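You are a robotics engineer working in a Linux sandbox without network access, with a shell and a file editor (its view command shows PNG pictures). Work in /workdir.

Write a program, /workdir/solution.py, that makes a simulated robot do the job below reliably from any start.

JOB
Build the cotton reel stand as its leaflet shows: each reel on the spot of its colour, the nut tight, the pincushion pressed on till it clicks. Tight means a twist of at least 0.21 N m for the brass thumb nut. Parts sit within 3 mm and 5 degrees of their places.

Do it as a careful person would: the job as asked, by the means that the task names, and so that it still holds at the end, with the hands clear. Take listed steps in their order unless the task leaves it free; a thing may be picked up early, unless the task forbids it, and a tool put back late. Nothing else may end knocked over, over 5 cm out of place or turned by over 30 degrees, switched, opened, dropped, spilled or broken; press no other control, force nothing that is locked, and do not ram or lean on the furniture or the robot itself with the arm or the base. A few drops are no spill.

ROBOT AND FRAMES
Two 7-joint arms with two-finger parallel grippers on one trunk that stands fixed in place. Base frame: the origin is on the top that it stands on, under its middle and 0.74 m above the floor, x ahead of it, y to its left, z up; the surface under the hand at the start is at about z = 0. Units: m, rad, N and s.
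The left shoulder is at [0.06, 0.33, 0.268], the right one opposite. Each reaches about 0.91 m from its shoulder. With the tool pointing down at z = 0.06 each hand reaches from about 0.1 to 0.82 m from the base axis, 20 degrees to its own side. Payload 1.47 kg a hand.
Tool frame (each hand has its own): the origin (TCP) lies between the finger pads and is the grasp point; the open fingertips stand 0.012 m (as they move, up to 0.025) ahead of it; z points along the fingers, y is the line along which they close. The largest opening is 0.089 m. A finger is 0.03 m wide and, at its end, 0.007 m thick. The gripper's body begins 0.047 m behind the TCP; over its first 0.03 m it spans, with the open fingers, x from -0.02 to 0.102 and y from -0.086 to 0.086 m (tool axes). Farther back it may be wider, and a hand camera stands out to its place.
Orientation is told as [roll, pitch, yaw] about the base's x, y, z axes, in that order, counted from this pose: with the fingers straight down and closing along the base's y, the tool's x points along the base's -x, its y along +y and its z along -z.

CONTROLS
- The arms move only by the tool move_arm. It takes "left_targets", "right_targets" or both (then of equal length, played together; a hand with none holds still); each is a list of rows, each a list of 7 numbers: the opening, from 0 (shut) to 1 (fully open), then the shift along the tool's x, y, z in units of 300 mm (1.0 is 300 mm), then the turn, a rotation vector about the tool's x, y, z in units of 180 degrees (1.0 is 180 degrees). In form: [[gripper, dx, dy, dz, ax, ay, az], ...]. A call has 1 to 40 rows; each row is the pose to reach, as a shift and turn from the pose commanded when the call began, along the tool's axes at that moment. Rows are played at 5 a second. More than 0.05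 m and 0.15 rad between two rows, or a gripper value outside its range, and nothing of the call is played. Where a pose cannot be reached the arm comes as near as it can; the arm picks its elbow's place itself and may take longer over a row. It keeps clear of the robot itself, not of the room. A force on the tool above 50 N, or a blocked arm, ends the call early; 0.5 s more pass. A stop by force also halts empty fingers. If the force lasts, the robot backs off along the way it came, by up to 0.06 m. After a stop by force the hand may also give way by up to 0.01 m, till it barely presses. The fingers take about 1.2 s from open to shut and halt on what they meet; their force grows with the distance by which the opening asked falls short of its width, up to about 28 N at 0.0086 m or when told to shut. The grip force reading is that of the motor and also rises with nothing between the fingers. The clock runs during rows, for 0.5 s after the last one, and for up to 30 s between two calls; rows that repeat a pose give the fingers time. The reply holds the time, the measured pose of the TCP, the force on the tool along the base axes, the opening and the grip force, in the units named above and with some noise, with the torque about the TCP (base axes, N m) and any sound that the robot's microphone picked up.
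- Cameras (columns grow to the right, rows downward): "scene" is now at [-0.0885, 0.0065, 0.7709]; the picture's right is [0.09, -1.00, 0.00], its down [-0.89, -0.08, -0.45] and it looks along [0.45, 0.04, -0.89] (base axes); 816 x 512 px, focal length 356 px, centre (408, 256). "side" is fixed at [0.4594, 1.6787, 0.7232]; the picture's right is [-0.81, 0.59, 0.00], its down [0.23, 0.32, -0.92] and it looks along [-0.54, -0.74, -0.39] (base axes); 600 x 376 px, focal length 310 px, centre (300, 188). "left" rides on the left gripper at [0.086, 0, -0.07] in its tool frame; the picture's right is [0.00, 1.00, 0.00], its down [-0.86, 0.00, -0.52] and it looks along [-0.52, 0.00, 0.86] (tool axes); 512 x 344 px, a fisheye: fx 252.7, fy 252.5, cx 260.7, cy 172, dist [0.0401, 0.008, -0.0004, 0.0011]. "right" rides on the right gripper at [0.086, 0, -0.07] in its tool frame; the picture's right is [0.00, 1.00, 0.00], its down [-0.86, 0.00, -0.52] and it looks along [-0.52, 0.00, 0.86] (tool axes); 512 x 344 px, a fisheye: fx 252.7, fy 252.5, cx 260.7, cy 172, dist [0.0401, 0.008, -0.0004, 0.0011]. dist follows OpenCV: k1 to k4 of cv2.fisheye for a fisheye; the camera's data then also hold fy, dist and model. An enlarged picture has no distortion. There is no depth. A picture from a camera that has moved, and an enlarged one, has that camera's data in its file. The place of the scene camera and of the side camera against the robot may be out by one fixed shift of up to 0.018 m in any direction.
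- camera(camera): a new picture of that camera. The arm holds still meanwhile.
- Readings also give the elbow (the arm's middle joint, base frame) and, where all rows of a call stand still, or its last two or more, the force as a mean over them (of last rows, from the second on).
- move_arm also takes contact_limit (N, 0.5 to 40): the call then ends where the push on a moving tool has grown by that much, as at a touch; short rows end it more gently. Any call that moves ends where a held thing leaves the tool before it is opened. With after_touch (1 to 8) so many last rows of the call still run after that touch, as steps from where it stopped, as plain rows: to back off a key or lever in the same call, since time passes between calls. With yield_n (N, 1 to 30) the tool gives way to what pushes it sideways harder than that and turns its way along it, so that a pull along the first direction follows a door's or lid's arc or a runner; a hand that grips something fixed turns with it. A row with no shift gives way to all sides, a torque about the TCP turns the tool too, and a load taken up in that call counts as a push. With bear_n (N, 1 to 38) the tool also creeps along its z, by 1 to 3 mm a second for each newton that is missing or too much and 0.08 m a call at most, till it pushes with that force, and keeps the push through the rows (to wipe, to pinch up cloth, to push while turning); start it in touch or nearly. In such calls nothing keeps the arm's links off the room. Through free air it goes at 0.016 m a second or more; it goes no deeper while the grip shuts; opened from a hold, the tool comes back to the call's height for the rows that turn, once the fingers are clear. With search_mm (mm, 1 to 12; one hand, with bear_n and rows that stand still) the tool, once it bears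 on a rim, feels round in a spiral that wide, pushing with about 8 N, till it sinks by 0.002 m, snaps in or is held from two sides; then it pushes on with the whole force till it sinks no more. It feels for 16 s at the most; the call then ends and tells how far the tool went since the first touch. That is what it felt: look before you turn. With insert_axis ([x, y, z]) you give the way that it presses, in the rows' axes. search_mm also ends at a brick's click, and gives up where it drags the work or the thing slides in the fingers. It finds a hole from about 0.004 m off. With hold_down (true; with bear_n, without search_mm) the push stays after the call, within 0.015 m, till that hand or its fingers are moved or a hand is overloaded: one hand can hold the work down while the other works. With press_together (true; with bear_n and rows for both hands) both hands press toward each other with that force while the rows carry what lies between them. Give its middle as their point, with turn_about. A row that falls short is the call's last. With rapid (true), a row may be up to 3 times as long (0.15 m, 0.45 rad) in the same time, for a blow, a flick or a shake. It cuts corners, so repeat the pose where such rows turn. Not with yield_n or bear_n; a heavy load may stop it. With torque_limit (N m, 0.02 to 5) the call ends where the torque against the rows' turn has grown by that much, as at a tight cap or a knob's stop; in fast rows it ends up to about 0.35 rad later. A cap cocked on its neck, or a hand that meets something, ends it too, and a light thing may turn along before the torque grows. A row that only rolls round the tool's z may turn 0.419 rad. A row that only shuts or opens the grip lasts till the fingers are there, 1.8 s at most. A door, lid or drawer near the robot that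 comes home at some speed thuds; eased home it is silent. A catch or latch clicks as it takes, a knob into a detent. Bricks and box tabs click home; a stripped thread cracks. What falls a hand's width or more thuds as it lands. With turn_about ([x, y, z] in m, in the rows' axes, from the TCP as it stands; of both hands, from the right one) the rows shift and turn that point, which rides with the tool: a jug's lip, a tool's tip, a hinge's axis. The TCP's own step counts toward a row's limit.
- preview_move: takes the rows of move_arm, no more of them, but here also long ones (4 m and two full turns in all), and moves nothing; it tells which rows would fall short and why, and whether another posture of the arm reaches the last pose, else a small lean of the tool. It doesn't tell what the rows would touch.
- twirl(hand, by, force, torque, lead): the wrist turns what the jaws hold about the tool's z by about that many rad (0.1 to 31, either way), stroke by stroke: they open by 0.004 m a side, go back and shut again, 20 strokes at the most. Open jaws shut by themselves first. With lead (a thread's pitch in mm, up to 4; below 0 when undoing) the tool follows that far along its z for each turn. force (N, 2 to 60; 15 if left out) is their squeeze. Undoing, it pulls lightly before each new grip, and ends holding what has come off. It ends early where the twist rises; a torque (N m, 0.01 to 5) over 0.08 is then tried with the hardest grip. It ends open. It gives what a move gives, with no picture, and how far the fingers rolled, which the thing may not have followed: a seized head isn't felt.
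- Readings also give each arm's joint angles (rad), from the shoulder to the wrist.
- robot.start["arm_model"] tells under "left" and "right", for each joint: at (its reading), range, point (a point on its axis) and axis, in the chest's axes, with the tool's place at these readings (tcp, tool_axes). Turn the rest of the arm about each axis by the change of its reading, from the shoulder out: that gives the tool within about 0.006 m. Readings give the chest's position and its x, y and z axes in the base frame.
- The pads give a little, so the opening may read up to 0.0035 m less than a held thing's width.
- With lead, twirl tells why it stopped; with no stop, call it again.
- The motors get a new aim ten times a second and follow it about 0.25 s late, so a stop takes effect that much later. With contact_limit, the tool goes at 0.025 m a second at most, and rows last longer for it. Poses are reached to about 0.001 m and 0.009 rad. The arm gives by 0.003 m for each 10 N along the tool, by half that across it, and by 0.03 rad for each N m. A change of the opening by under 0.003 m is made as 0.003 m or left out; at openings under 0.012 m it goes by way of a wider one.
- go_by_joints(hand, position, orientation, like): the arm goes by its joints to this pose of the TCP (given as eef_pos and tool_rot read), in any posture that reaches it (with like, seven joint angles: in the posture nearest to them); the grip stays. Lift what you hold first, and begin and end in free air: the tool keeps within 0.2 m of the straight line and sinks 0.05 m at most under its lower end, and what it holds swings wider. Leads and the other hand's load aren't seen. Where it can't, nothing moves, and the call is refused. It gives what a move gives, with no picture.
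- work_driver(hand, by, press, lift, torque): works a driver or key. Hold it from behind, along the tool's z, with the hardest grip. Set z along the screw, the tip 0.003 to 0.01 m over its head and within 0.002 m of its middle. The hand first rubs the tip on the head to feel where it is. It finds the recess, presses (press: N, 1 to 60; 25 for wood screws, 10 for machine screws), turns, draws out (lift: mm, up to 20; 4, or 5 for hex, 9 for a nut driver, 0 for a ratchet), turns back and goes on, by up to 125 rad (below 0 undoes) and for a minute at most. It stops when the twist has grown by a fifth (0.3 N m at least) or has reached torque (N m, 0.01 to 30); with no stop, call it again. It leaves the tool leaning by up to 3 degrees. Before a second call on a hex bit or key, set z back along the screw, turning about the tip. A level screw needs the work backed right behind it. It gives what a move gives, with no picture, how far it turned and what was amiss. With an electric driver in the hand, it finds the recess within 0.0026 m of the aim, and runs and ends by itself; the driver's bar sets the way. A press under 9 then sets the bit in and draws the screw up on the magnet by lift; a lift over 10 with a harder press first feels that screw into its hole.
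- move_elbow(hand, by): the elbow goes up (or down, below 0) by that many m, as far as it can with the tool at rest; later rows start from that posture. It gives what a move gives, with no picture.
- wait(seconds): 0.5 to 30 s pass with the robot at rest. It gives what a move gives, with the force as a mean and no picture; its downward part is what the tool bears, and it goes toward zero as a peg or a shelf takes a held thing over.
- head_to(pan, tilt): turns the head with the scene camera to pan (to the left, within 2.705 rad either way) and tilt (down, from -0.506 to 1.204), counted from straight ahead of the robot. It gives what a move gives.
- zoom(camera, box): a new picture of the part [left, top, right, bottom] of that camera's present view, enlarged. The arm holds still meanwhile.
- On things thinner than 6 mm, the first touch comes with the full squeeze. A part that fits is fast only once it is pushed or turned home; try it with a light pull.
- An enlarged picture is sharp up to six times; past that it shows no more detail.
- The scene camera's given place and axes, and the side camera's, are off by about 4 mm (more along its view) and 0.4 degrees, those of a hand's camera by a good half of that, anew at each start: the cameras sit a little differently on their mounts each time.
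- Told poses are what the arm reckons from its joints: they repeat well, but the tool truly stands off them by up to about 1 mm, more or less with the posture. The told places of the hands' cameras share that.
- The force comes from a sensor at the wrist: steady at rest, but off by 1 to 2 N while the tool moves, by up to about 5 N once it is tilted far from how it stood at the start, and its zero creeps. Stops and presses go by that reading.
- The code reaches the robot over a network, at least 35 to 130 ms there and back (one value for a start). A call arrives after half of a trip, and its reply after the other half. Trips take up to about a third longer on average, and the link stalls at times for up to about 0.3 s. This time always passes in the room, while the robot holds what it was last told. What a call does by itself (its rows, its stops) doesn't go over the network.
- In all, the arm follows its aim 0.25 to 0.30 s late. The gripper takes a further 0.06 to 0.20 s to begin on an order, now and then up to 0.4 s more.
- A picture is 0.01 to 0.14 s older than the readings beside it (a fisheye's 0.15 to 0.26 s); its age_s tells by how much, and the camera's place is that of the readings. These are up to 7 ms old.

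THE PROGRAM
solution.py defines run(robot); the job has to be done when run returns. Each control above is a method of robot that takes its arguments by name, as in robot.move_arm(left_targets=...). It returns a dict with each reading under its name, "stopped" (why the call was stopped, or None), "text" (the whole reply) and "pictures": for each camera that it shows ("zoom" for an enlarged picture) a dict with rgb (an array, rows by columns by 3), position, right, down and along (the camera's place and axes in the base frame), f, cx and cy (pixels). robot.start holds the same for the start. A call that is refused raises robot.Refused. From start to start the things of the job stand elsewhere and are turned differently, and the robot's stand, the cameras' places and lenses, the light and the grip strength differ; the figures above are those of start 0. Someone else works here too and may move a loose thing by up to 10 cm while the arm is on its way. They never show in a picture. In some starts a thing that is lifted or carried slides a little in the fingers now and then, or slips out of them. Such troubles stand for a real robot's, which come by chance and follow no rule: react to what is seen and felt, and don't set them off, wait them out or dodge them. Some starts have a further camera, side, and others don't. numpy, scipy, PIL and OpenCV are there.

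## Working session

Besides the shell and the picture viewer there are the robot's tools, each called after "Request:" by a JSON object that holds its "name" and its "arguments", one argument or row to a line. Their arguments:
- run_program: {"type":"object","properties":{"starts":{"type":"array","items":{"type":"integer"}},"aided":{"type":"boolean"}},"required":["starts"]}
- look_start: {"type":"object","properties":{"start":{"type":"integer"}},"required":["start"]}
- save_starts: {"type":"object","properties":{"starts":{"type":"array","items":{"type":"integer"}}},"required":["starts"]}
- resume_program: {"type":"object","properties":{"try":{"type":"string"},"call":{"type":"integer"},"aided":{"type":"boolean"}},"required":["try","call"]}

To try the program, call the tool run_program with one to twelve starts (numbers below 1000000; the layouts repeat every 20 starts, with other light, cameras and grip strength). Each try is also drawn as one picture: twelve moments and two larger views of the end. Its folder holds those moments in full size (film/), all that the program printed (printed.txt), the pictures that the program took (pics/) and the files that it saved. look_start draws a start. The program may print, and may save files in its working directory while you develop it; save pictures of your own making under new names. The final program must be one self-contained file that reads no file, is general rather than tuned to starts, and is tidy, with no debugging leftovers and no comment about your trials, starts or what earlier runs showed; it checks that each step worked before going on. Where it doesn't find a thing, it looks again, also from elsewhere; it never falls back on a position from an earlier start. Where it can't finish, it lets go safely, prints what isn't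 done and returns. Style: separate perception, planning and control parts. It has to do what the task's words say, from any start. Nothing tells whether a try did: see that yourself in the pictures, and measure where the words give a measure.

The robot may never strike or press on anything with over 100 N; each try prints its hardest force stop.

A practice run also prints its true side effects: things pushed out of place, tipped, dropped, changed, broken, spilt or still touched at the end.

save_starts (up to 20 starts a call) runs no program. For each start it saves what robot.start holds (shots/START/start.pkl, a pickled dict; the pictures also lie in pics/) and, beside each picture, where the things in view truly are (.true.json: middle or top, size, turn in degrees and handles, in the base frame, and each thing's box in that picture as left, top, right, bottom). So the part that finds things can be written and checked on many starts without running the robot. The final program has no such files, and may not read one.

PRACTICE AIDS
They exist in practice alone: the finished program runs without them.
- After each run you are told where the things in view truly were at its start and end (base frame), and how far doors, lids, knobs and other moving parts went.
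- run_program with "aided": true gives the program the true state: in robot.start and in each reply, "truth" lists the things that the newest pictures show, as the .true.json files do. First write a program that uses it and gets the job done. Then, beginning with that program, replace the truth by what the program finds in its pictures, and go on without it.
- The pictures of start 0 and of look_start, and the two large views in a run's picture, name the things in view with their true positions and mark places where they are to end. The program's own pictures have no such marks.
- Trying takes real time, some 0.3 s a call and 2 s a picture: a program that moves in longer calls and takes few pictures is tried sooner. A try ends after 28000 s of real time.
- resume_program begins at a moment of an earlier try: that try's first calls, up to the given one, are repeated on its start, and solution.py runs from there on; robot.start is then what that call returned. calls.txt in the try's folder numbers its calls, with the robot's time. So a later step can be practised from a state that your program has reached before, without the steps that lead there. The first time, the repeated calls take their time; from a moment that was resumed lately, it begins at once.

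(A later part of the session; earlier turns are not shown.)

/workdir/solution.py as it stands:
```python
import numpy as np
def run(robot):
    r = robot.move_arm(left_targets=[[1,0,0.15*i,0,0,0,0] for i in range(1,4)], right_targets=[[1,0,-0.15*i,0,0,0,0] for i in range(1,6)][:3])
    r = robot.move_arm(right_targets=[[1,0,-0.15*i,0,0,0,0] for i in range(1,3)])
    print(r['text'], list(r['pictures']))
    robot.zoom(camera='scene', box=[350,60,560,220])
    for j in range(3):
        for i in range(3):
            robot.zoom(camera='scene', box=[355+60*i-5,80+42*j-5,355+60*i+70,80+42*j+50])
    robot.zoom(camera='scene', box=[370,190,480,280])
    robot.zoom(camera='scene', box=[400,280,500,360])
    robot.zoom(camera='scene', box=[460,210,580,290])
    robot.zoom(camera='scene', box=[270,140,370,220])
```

View /workdir/pics/m0.png

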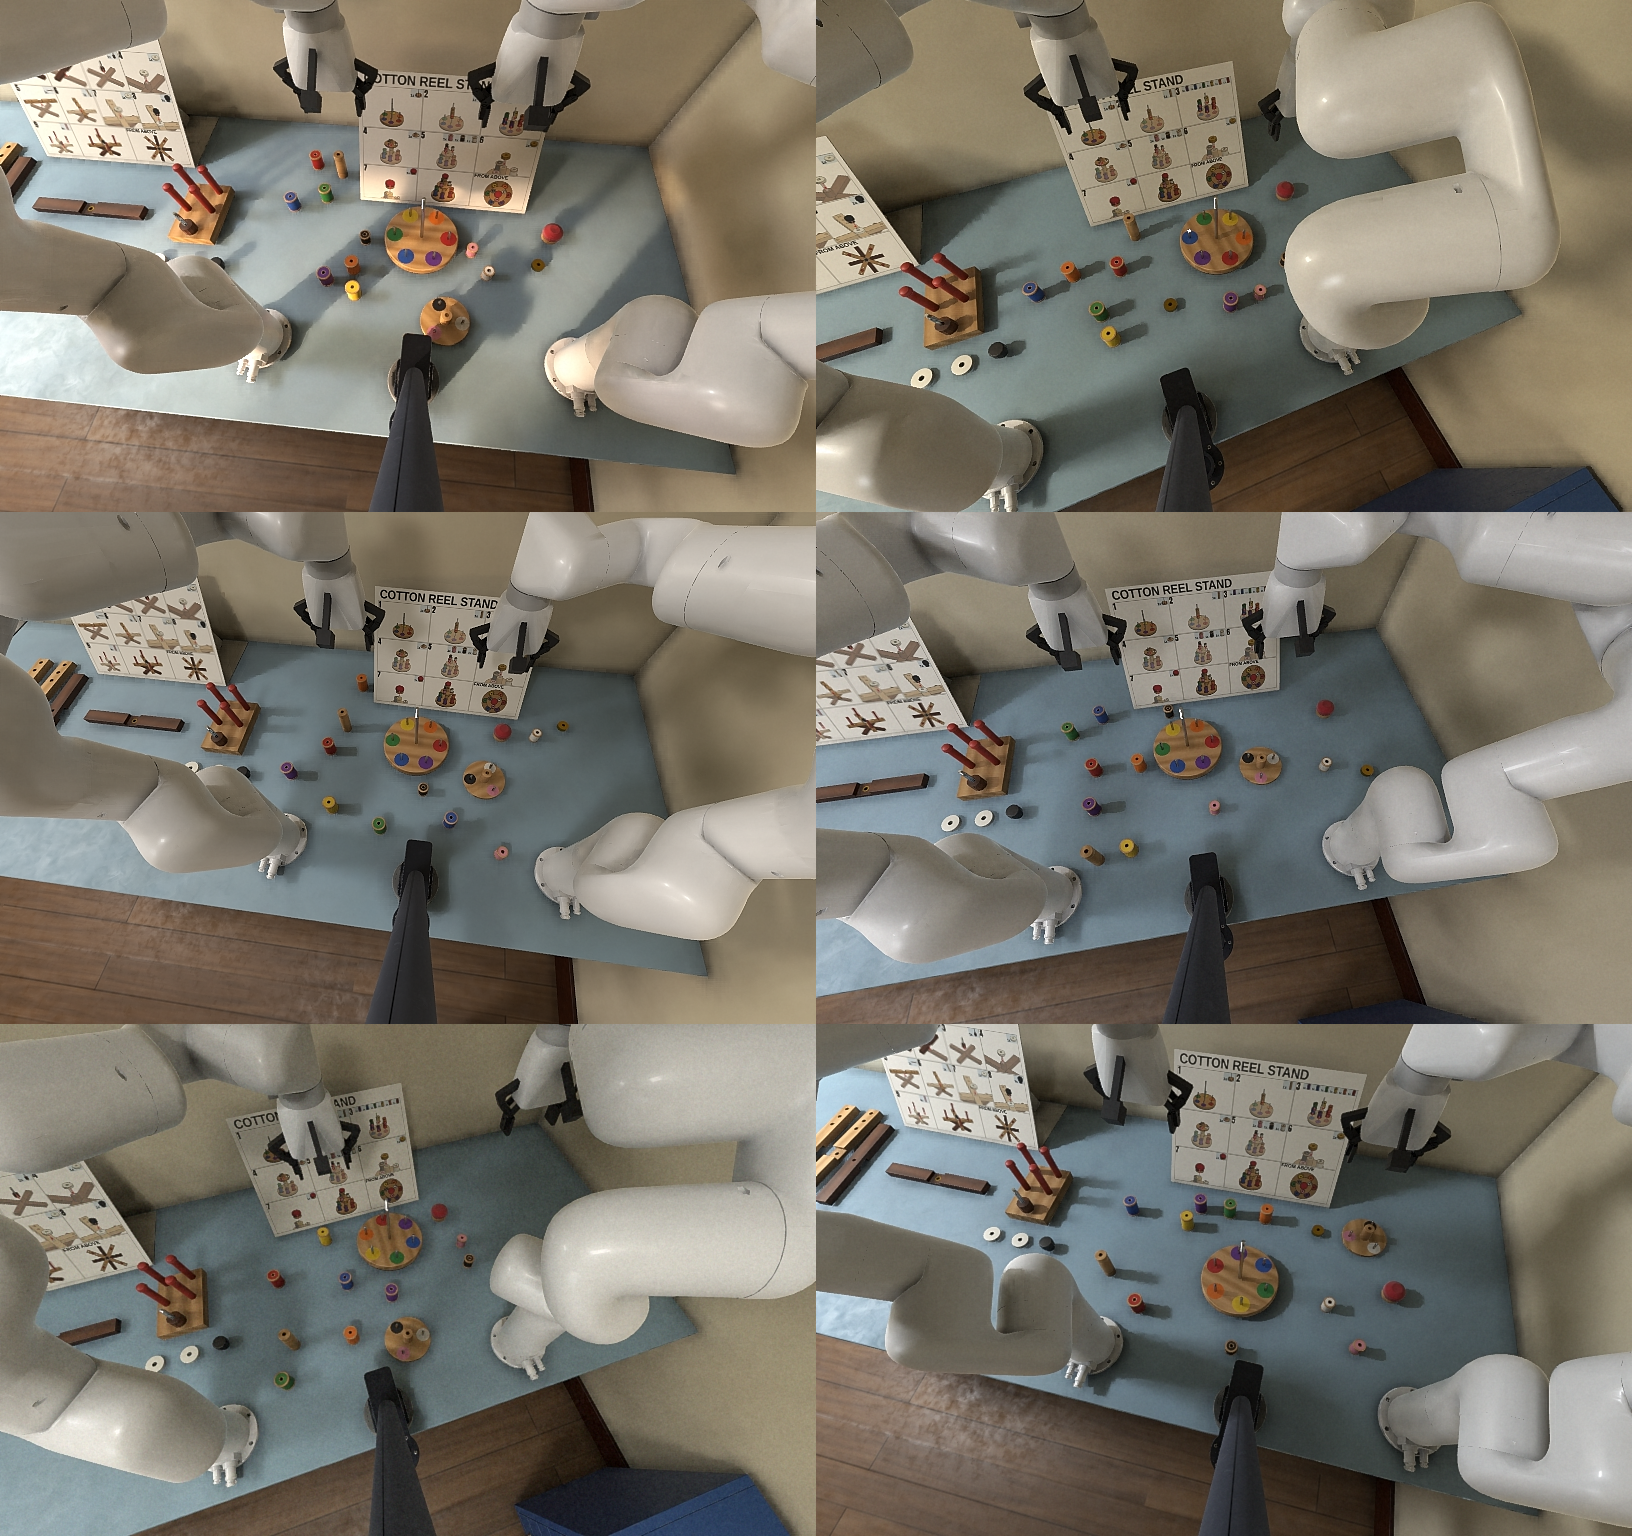

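View /workdir/runs/002_start0/pics/003_zoom.png

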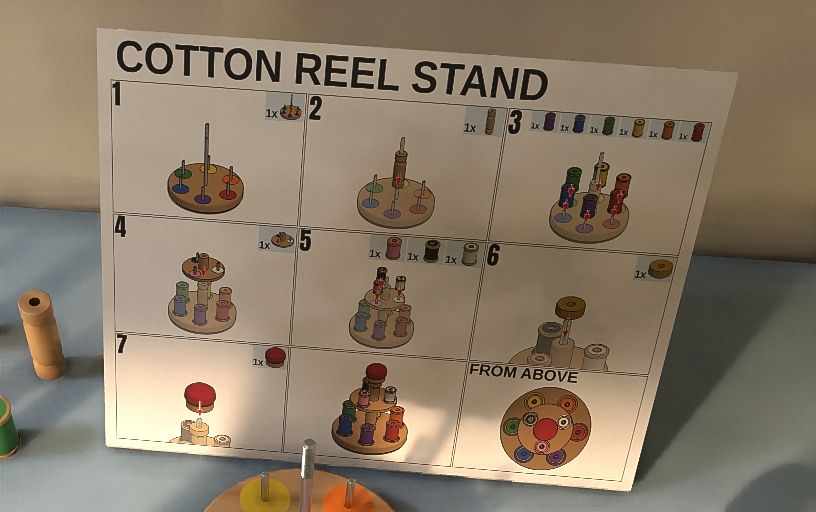

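```bash
cd /workdir; cat runs/002_start0/pics/004_zoom.json; python3 -c "
import cv2,numpy as np,glob
fs=sorted(glob.glob('runs/002_start0/pics/*zoom.png'))
ims=[cv2.imread(f) for f in fs]
print([i.shape for i in ims])
a=[cv2.resize(i,(560,410),interpolation=cv2.INTER_AREA) for i in ims[1:10]]
cv2.imwrite('pics/leaf.png',np.vstack([np.hstack(a[i:i+3]) for i in (0,3,6)]))
a=[cv2.resize(i,(700,int(700*i.shape[0]/i.shape[1])))[:560] for i in ims[10:14]]
a=[np.pad(i,((0,560-i.shape[0]),(0,0),(0,0))) for i in a]
cv2.imwrite('pics/parts.png',np.vstack([np.hstack(a[i:i+2]) for i in (0,2)]))
"
```

```text
{"position": [-0.0885, 0.0065, 0.7709], "right": [0.091, -0.9959, 0.0], "down": [-0.8879, -0.0811, -0.4527], "along": [0.4509, 0.0412, -0.8916], "f": 3311.1, "cx": 598.8, "cy": 1684.9, "age_s": 0.126}[(512, 816, 3), (512, 816, 3), (512, 816, 3), (512, 816, 3), (512, 816, 3), (512, 816, 3), (512, 816, 3), (512, 816, 3), (512, 816, 3), (512, 816, 3), (512, 816, 3), (512, 816, 3), (512, 816, 3), (512, 816, 3)]
```

View /workdir/pics/leaf.png

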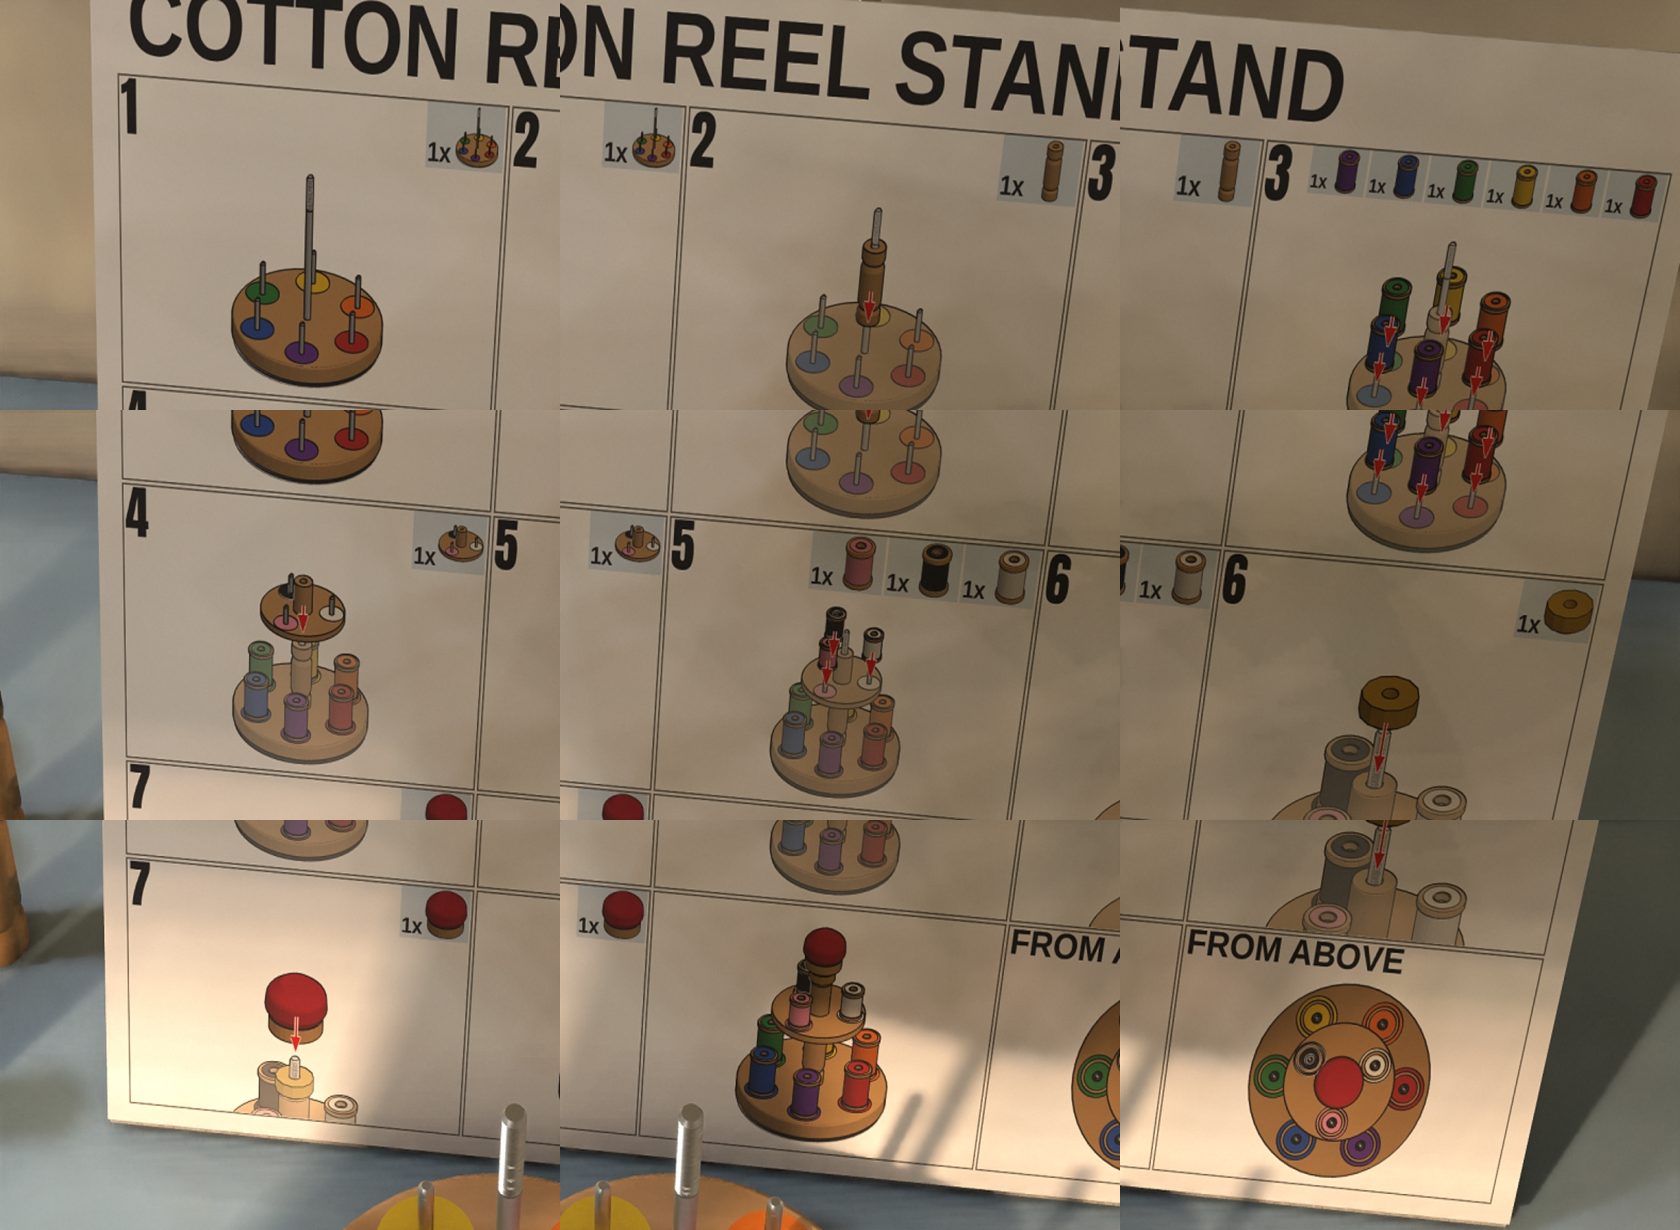

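View /workdir/pics/parts.png

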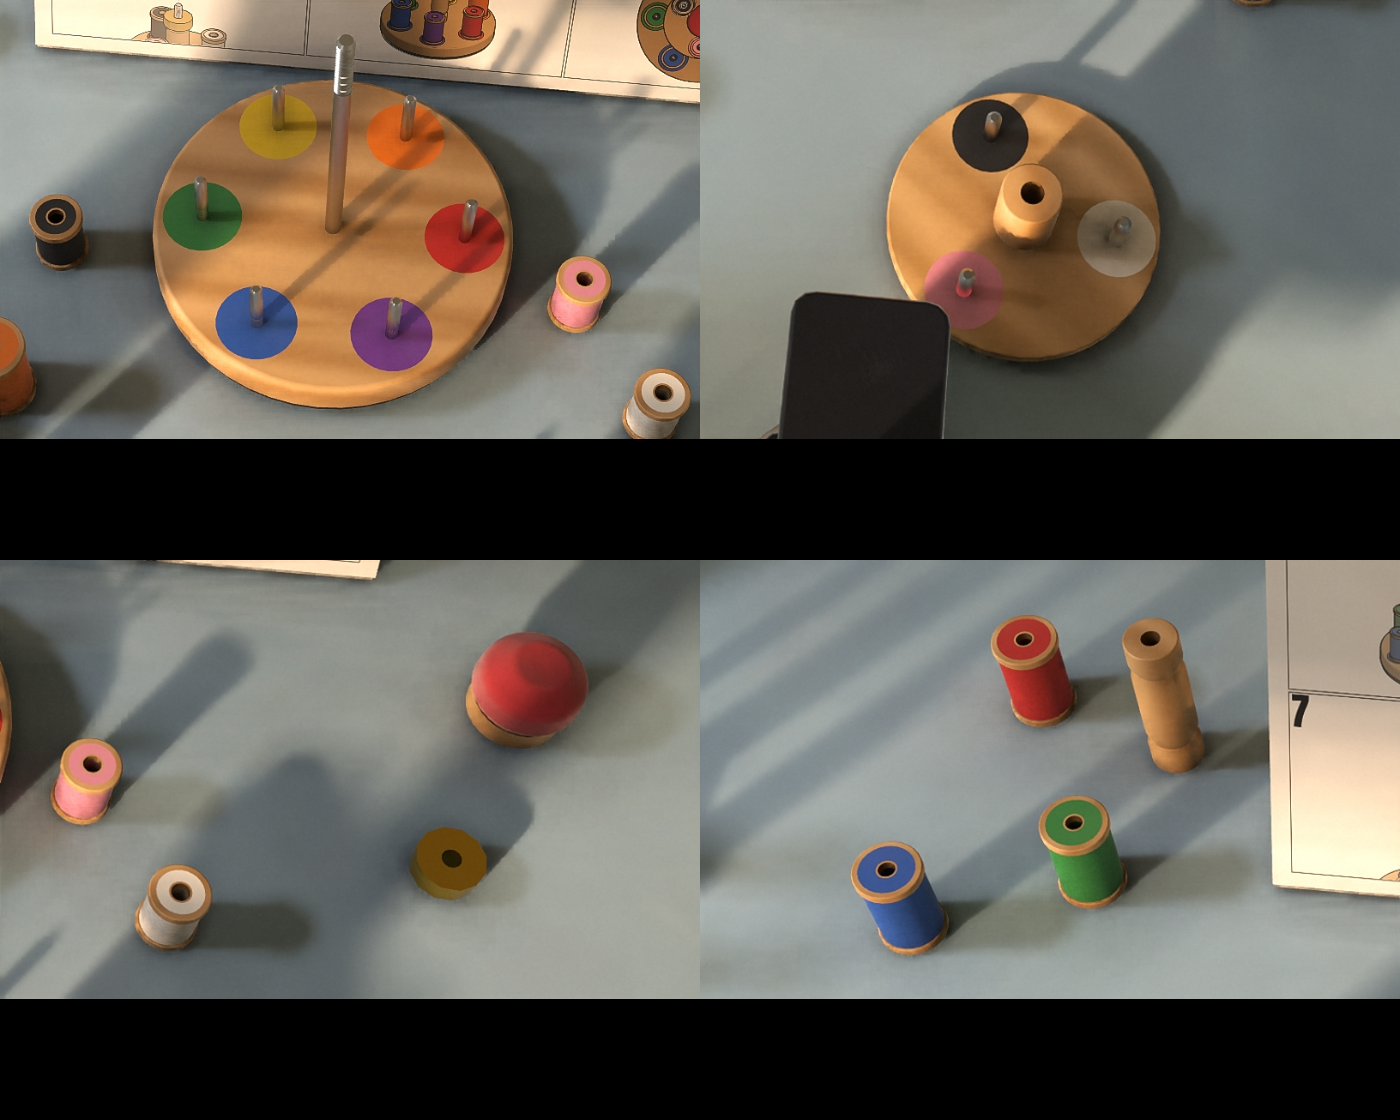

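```bash
cd /workdir; python3 -c "
import json,pickle,glob,collections
S=collections.defaultdict(set)
for s in range(20):
    T={}
    for f in glob.glob(f'shots/{s}/pics/*.true.json'):
        for t in json.load(open(f))['things']: T[t['name']]=t
    for n,t in T.items(): S[n].add((tuple(t['size']),tuple(t['foot_top_z']), tuple(k for k in t if k not in ('name','centre','size','yaw','tilt','foot_top_z','box'))))
    print(s,T['reel stand base']['yaw'],T['upper tier']['yaw'],T.get('reel stand leaflet',{}).get('yaw'),T.get('reel stand leaflet',{}).get('centre'),T['reel stand base']['centre'])
for n in S: print(n,S[n])
"
```

```text
0 -90.0 -126.0 -90.0 [0.531, -0.035, 0.133] [0.328, 0.01, 0.09]
1 -171.0 139.0 -92.0 [0.6, -0.119, 0.133] [0.357, -0.184, 0.09]
2 -91.0 -53.0 -92.0 [0.58, -0.032, 0.133] [0.353, 0.038, 0.09]
3 -89.0 -101.0 -90.0 [0.63, -0.069, 0.133] [0.375, 0.004, 0.09]
4 1.0 -124.0 -89.0 [0.633, -0.038, 0.133] [0.418, -0.125, 0.09]
5 74.0 -169.0 -88.0 [0.628, 0.091, 0.133] [0.276, 0.058, 0.09]
6 -35.0 11.0 -91.0 [0.629, 0.186, 0.133] [0.193, 0.007, 0.09]
7 -103.0 168.0 -91.0 [0.578, 0.026, 0.133] [0.356, 0.057, 0.09]
8 -179.0 9.0 -90.0 [0.627, -0.04, 0.133] [0.337, -0.02, 0.09]
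9 -90.0 91.0 -90.0 [0.627, 0.06, 0.133] [0.378, 0.06, 0.09]
10 -128.0 -138.0 None None [0.288, -0.318, 0.09]
11 179.0 -108.0 -92.0 [0.613, -0.163, 0.133] [0.378, -0.107, 0.09]
12 93.0 -8.0 -90.0 [0.624, 0.074, 0.133] [0.224, 0.025, 0.09]
13 -97.0 -79.0 -90.0 [0.604, 0.002, 0.133] [0.379, -0.034, 0.09]
14 14.0 -25.0 -89.0 [0.565, -0.2, 0.133] [0.248, -0.099, 0.09]
15 10.0 -6.0 -90.0 [0.627, 0.06, 0.133] [0.411, 0.018, 0.09]
16 -85.0 65.0 -90.0 [0.627, -0.04, 0.133] [0.414, -0.036, 0.09]
17 94.0 -126.0 -90.0 [0.627, 0.06, 0.133] [0.409, 0.051, 0.09]
18 100.0 175.0 -90.0 [0.615, 0.078, 0.133] [0.352, 0.097, 0.09]
19 -85.0 118.0 -90.0 [0.577, 0.01, 0.133] [0.355, 0.011, 0.09]
reel stand base {((0.176, 0.176, 0.179), (0.0, 0.179), ())}
red cotton reel {((0.032, 0.032, 0.045), (0.0, 0.045), ())}
orange cotton reel {((0.032, 0.032, 0.045), (0.0, 0.045), ())}
yellow cotton reel {((0.032, 0.032, 0.045), (0.0, 0.045), ())}
green cotton reel {((0.032, 0.032, 0.045), (0.0, 0.045), ())}
blue cotton reel {((0.032, 0.032, 0.045), (0.0, 0.045), ())}
purple cotton reel {((0.032, 0.032, 0.045), (0.0, 0.045), ())}
small white cotton reel {((0.026, 0.026, 0.032), (0.0, 0.032), ())}
small black cotton reel {((0.026, 0.026, 0.032), (0.0, 0.032), ())}
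small pink cotton reel {((0.026, 0.026, 0.032), (0.0, 0.032), ())}
turned column {((0.026, 0.026, 0.08), (0.0, 0.08), ())}
upper tier {((0.108, 0.105, 0.044), (0.0, 0.044), ())}
brass thumb nut {((0.03, 0.03, 0.014), (0.0, 0.014), ())}
pincushion {((0.048, 0.048, 0.038), (0.0, 0.038), ())}
reel stand leaflet {((0.42, 0.193, 0.265), (0.0, 0.265), ())}
red peg {((0.022, 0.022, 0.11), (0.01, 0.12), ())}
```

View /workdir/pics/m1.png

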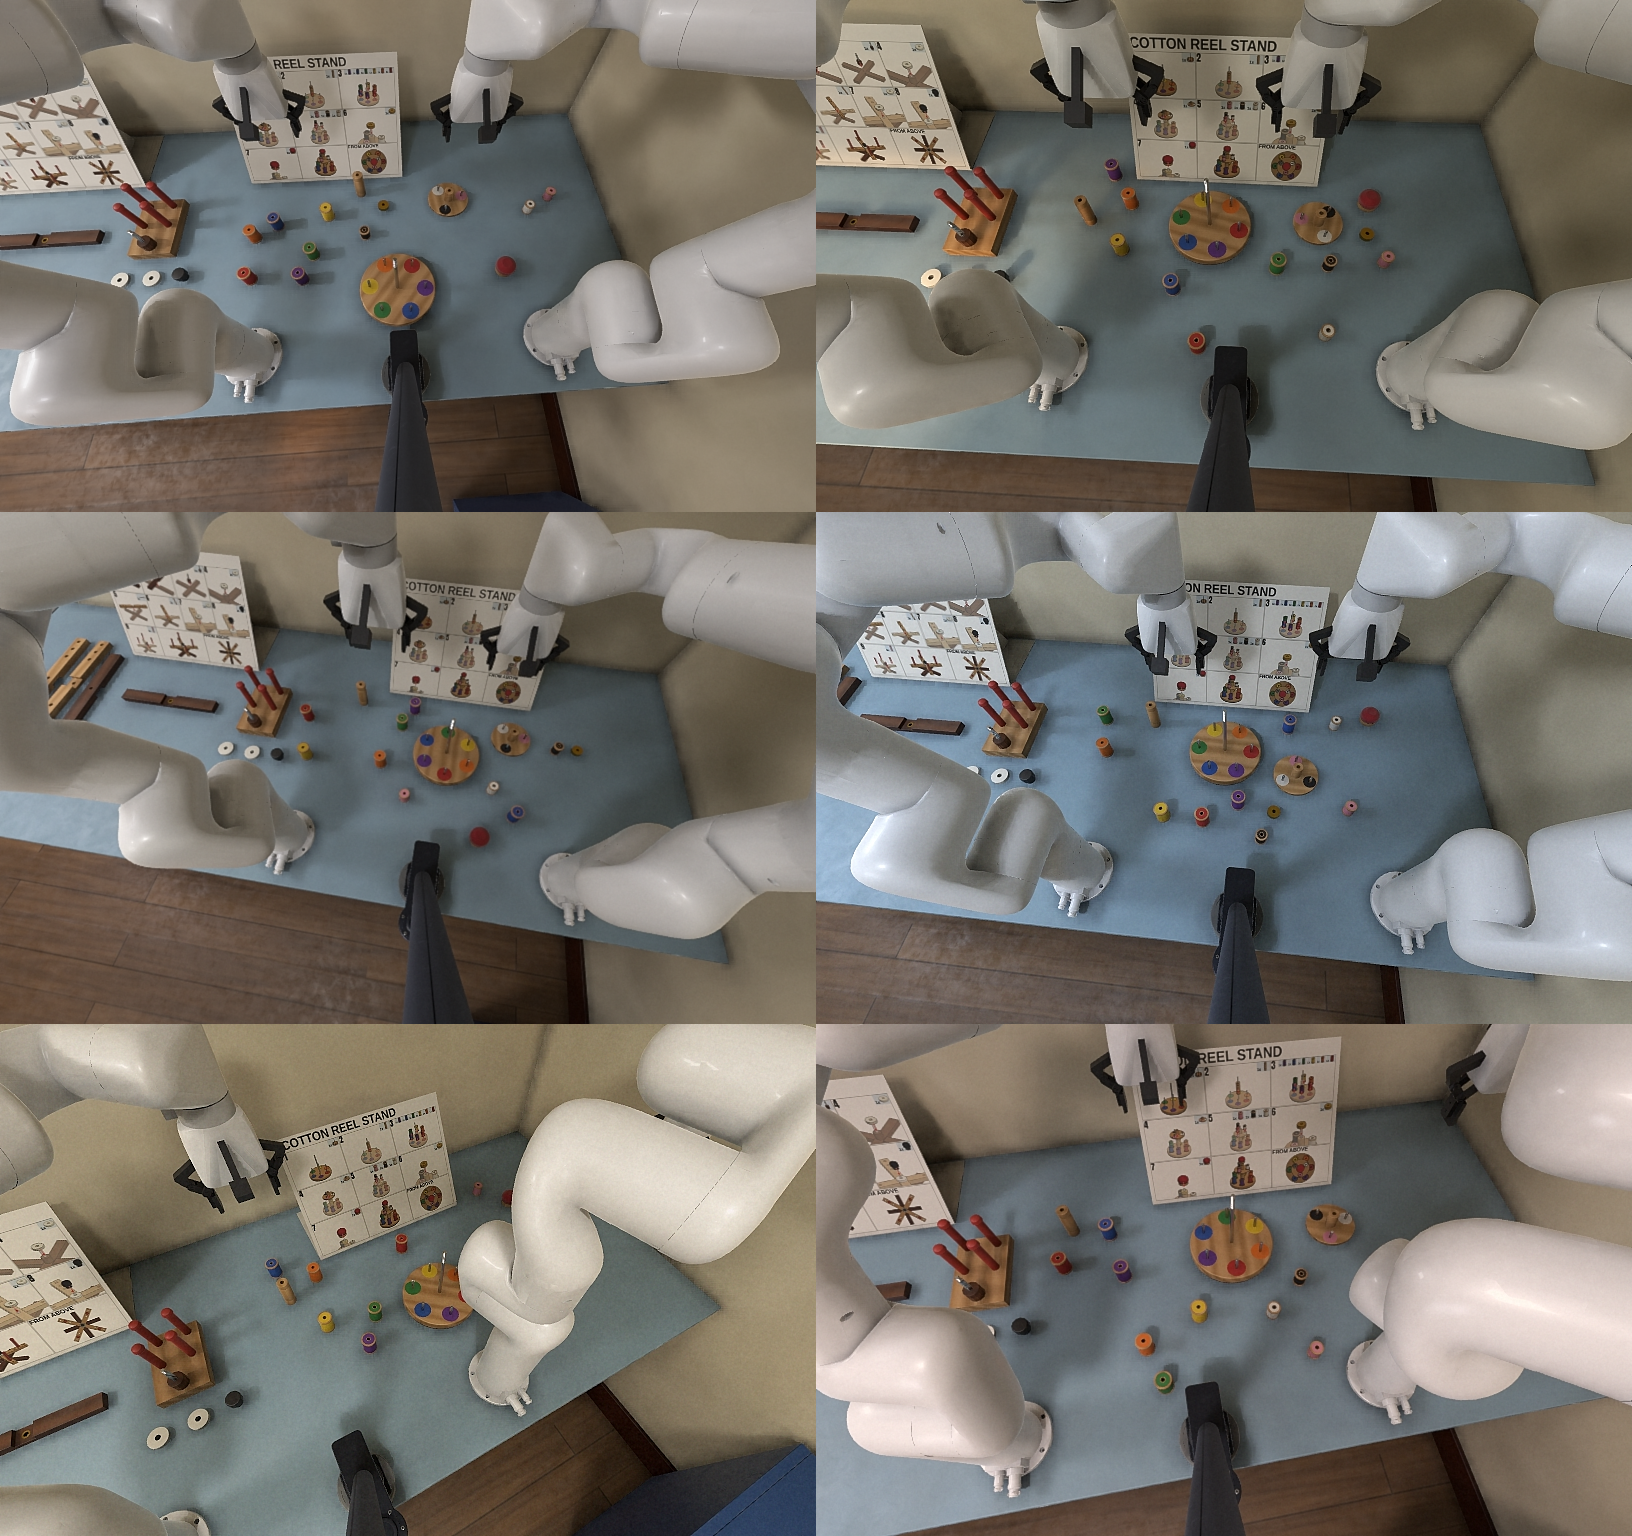

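View /workdir/pics/m2.png

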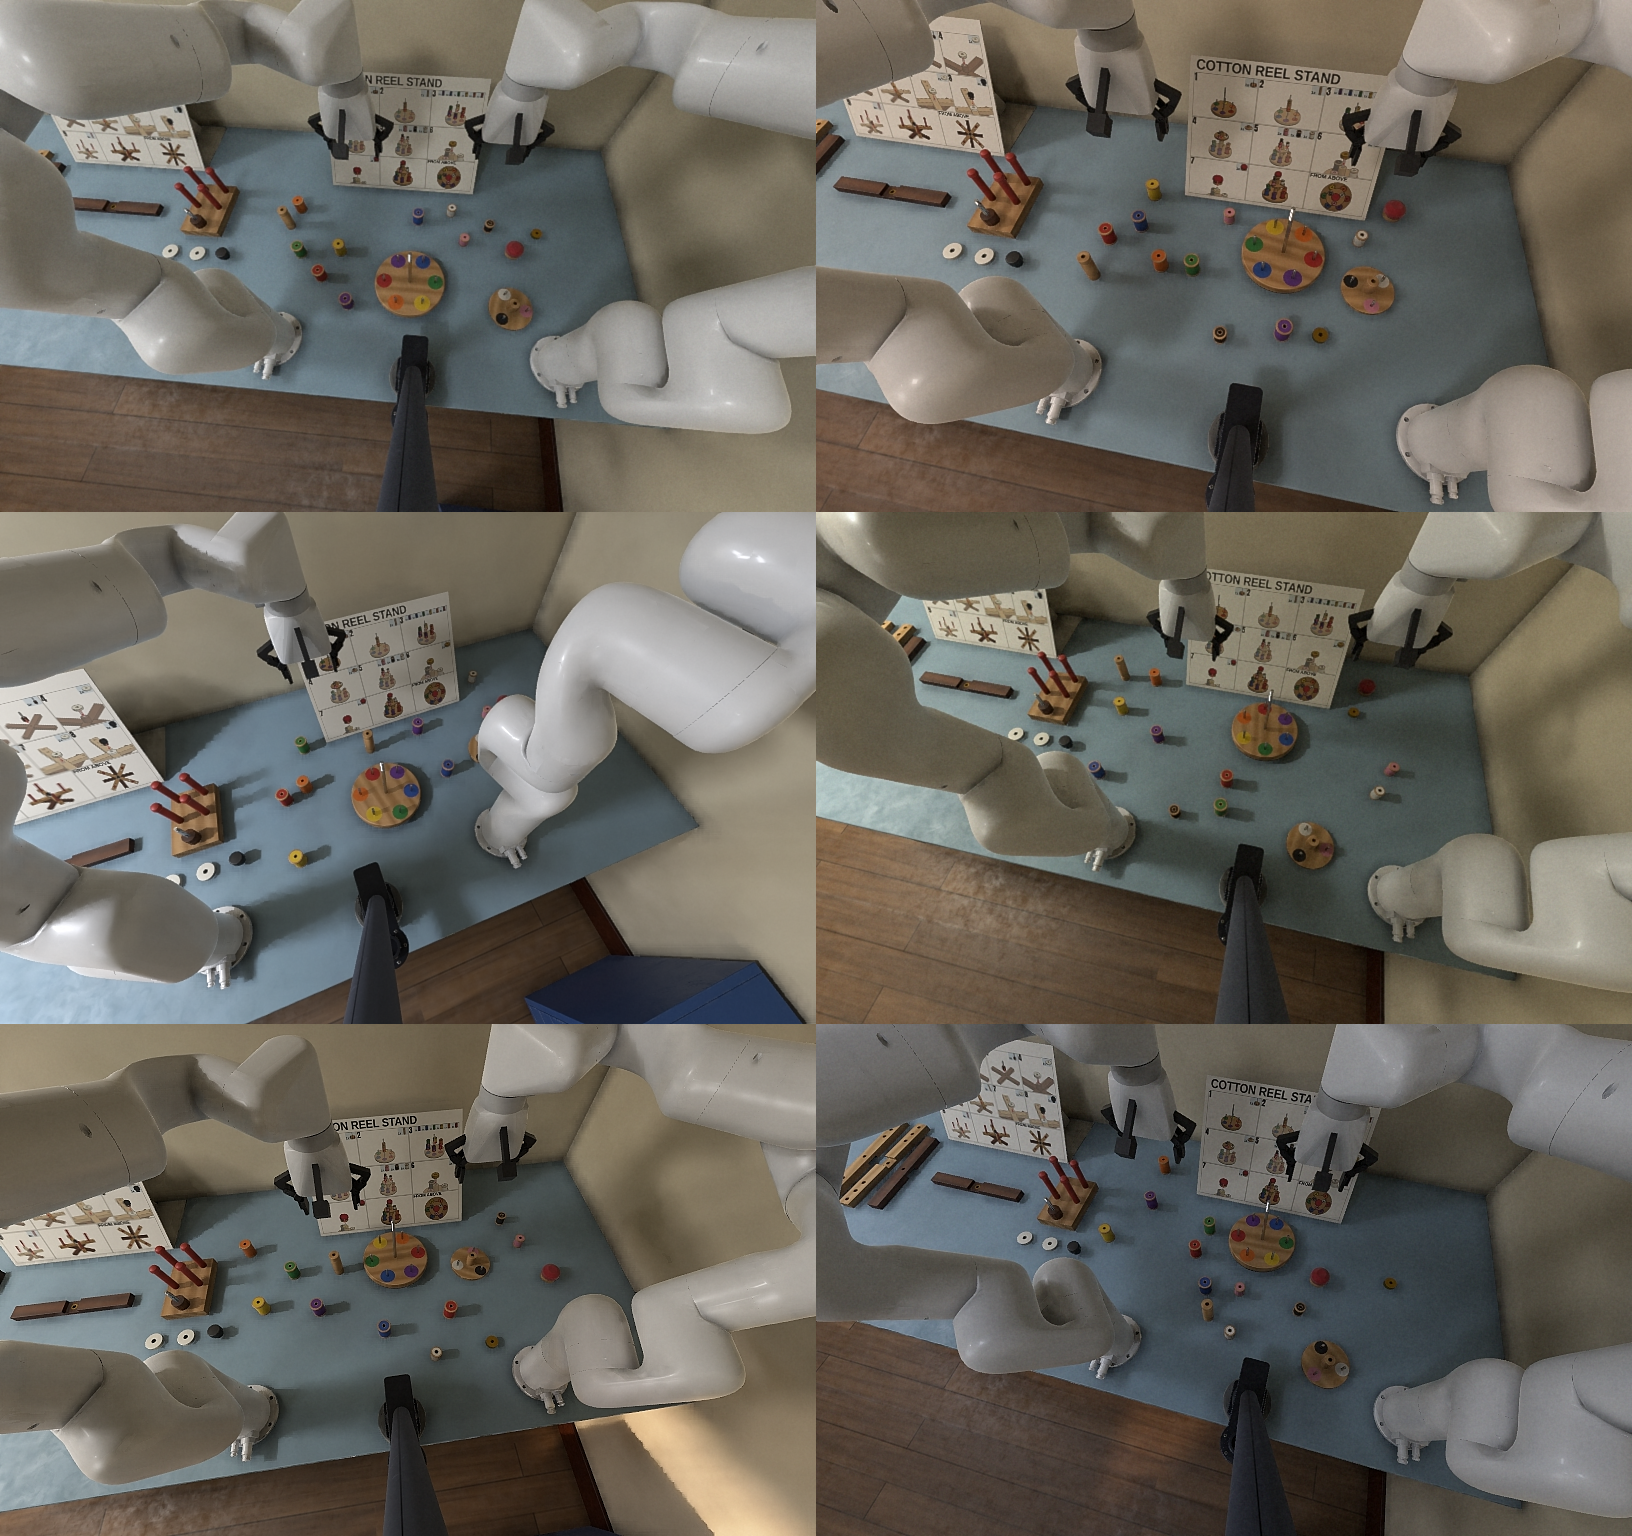

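```bash
mkdir -p /workdir/dev; cd /workdir; python3 -c "
import pickle,numpy as np
from scipy.spatial.transform import Rotation as Ro
np.set_printoptions(precision=4,suppress=True,linewidth=200)
R0=np.diag([-1.,1,-1])
for s in range(0,20,3):
    st=pickle.load(open(f'shots/{s}/start.pkl','rb'))
    for h in ('left','right'):
        R=Ro.from_euler('xyz',st[h+'_tool_rot']).as_matrix()@R0;p=np.array(st[h+'_eef_pos']);c=st['pictures'][h]
        print(s,h,R.T@(c['position']-p),R.T@c['along'],c['f'],c['fy'],c['cx'],c['cy'],c['dist'],c['rgb'].shape, st[h+'_tool_rot'])
"
cat > dev/base.py <<'EOF'
import numpy as np, pickle, time
from scipy.spatial.transform import Rotation as Ro
np.set_printoptions(precision=4,suppress=True,linewidth=200)
R0=np.diag([-1.,1,-1])
def ori(yaw,pitch=0): return Ro.from_euler('z',yaw).as_matrix()@R0@Ro.from_euler('y',pitch).as_matrix()
class A:
    def __init__(s,robot):
        s.r=robot; s.last=robot.start; s.g={h:min(1,robot.start[h+'_opening']/0.0888) for h in('left','right')}; s.log=[]
    def pose(s,h):
        return np.array(s.last[h+'_eef_pos']),Ro.from_euler('xyz',s.last[h+'_tool_rot']).as_matrix()@R0
    def rows(s,h,p,R,g,step=0.04,rstep=0.14):
        p0,Rs=s.pose(h)
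        d=Rs.T@(np.array(p)-p0); w=Ro.from_matrix(Rs.T@R).as_rotvec()
        n=max(1,int(np.ceil(max(np.linalg.norm(d)/step,np.linalg.norm(w)/rstep))))
        return [[g]+list(d*k/n/0.3)+list(w*k/n/np.pi) for k in range(1,n+1)]
    def go(s,h,p,R=None,g=None,step=0.04,hold=0,**kw):
        if g is not None: s.g[h]=g
        if R is None: R=s.pose(h)[1]
        rows=s.rows(h,p,R,s.g[h],step); rows+= [rows[-1]]*hold
        s.last=s.r.move_arm(**{h+'_targets':rows},**kw)
        q,Q=s.pose(h)
        print(f"t={s.last['time_s']} go {h}",np.array(p),'err mm',((q-p)*1000).round(1),'mrad',(Ro.from_matrix(Q@R.T).as_rotvec()*1000).round(1),'F',s.last[h+'_force'],'T',s.last[h+'_ft_torque'],'op',s.last[h+'_opening'],s.last[h+'_finger_force'],'q',s.last[h+'_joint angles'],s.last['stopped'],s.extra())
        return s.last
    def extra(s):
        return [l for l in s.last['text'].split('\n') if not l.startswith(('left_','right_','chest','head','time_s'))]
    def grip(s,h,g):
        s.g[h]=g; s.last=s.r.move_arm(**{h+'_targets':[[g,0,0,0,0,0,0]]}); print('grip',g,s.last['time_s'],s.last[h+'_opening'],s.last[h+'_finger_force'],s.last[h+'_force'],s.extra())
    def pic(s,cam,box=None,tag=''):
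        r=s.r.camera(camera=cam) if box is None else s.r.zoom(camera=cam,box=box)
        p=list(r['pictures'].values())[0]
        s.log.append((tag,cam,{k:v for k,v in s.last.items() if k not in('pictures',)},p)); return p
    def save(s): pickle.dump(s.log,open('log.pkl','wb'))
def truth(robot): return {t['name']:t for t in robot.start['truth']}
EOF
cat > dev/e1.py <<'EOF'
def run(robot):
    import os; print(os.getcwd(), [m for m in dir(robot) if m[0]!='_'])
    a=A(robot); T=truth(robot); b=np.array(T['reel stand base']['centre'])
    a.go('right',[0.3,-0.45,0.33],ori(-0.6))
    for yaw in (0,60,120,180,240):
        a.go('left',[b[0],b[1],0.25],ori(np.radians(yaw)))
        a.go('left',[b[0],b[1],0.25],ori(np.radians(yaw)))
        a.pic('left',tag='base')
        a.pic('left',[150,80,370,250],tag='base')
        if yaw in (0,120): a.pic('scene',[330,60,510,240],tag='grip')
    a.go('left',[b[0],b[1],0.25],ori(np.radians(90)))
    for g in (1,0.5,0.3,0):
        a.grip('left',g); a.pic('left',tag='fingers')
        a.pic('side',[60,80,220,220],tag='grip')
    r=robot.preview_move(left_targets=[[1,0,0,0,0,0,0.5],[1,0,0,0,0,0,1.0],[1,2,0,0,0,0,1.0]])
    print({k:v for k,v in r.items() if k!='pictures'})
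    a.save()
EOF
cat dev/base.py dev/e1.py > solution.py
```

```text
0 left [ 0.0854 -0.0006 -0.0706] [-0.517 -0.001  0.856] 252.7 252.5 260.7 172.0 [ 0.0401  0.008  -0.0004  0.0011] (344, 512, 3) [0.0, -0.002, 0.001]
0 right [ 0.0861 -0.0003 -0.0697] [-0.518  -0.0012  0.8554] 252.7 252.5 260.7 172.0 [ 0.0401  0.008  -0.0004  0.0011] (344, 512, 3) [0.0, 0.0, 0.002]
3 left [ 0.0853 -0.0006 -0.0702] [-0.5179 -0.0002  0.8555] 252.7 252.5 260.7 172.0 [ 0.0401  0.008  -0.0004  0.0011] (344, 512, 3) [0.0, 0.0, 0.0]
3 right [ 0.086  -0.0007 -0.0702] [-0.5173  0.0004  0.8558] 252.7 252.5 260.7 172.0 [ 0.0401  0.008  -0.0004  0.0011] (344, 512, 3) [0.0, 0.0, 0.0]
6 left [ 0.0859  0.0005 -0.0701] [-0.5184 -0.      0.8551] 252.7 252.5 260.7 172.0 [ 0.0401  0.008  -0.0004  0.0011] (344, 512, 3) [0.0, 0.0, 0.002]
6 right [ 0.085   0.0005 -0.0695] [-0.5178 -0.0002  0.8555] 252.7 252.5 260.7 172.0 [ 0.0401  0.008  -0.0004  0.0011] (344, 512, 3) [0.0, 0.0, 0.002]
9 left [ 0.0855 -0.0001 -0.0705] [-0.5177  0.0012  0.8555] 252.7 252.5 260.7 172.0 [ 0.0401  0.008  -0.0004  0.0011] (344, 512, 3) [0.0, 0.0, 0.007]
9 right [ 0.0861 -0.0006 -0.0702] [-0.5179  0.0009  0.8554] 252.7 252.5 260.7 172.0 [ 0.0401  0.008  -0.0004  0.0011] (344, 512, 3) [0.0, 0.0, 0.0]
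12 left [ 0.0856  0.0003 -0.0704] [-0.5163  0.0002  0.8564] 252.7 252.5 260.7 172.0 [ 0.0401  0.008  -0.0004  0.0011] (344, 512, 3) [-0.002, -0.002, 0.0]
12 right [ 0.0849  0.0002 -0.0697] [-0.5181 -0.0008  0.8554] 252.7 252.5 260.7 172.0 [ 0.0401  0.008  -0.0004  0.0011] (344, 512, 3) [-0.002, 0.002, 0.004]
15 left [ 0.0859 -0.0002 -0.0703] [-0.5166  0.0014  0.8562] 252.7 252.5 260.7 172.0 [ 0.0401  0.008  -0.0004  0.0011] (344, 512, 3) [0.0, 0.0, 0.002]
15 right [ 0.086   0.0001 -0.0698] [-0.5164  0.001   0.8563] 252.7 252.5 260.7 172.0 [ 0.0401  0.008  -0.0004  0.0011] (344, 512, 3) [0.0, -0.002, 0.0]
18 left [ 0.0852 -0.0004 -0.07  ] [-0.5174 -0.0004  0.8557] 252.7 252.5 260.7 172.0 [ 0.0401  0.008  -0.0004  0.0011] (344, 512, 3) [-0.002, 0.0, 0.002]
18 right [ 0.0859 -0.0008 -0.0697] [-0.5168 -0.0001  0.8561] 252.7 252.5 260.7 172.0 [ 0.0401  0.008  -0.0004  0.0011] (344, 512, 3) [0.0, 0.0, 0.0]
```

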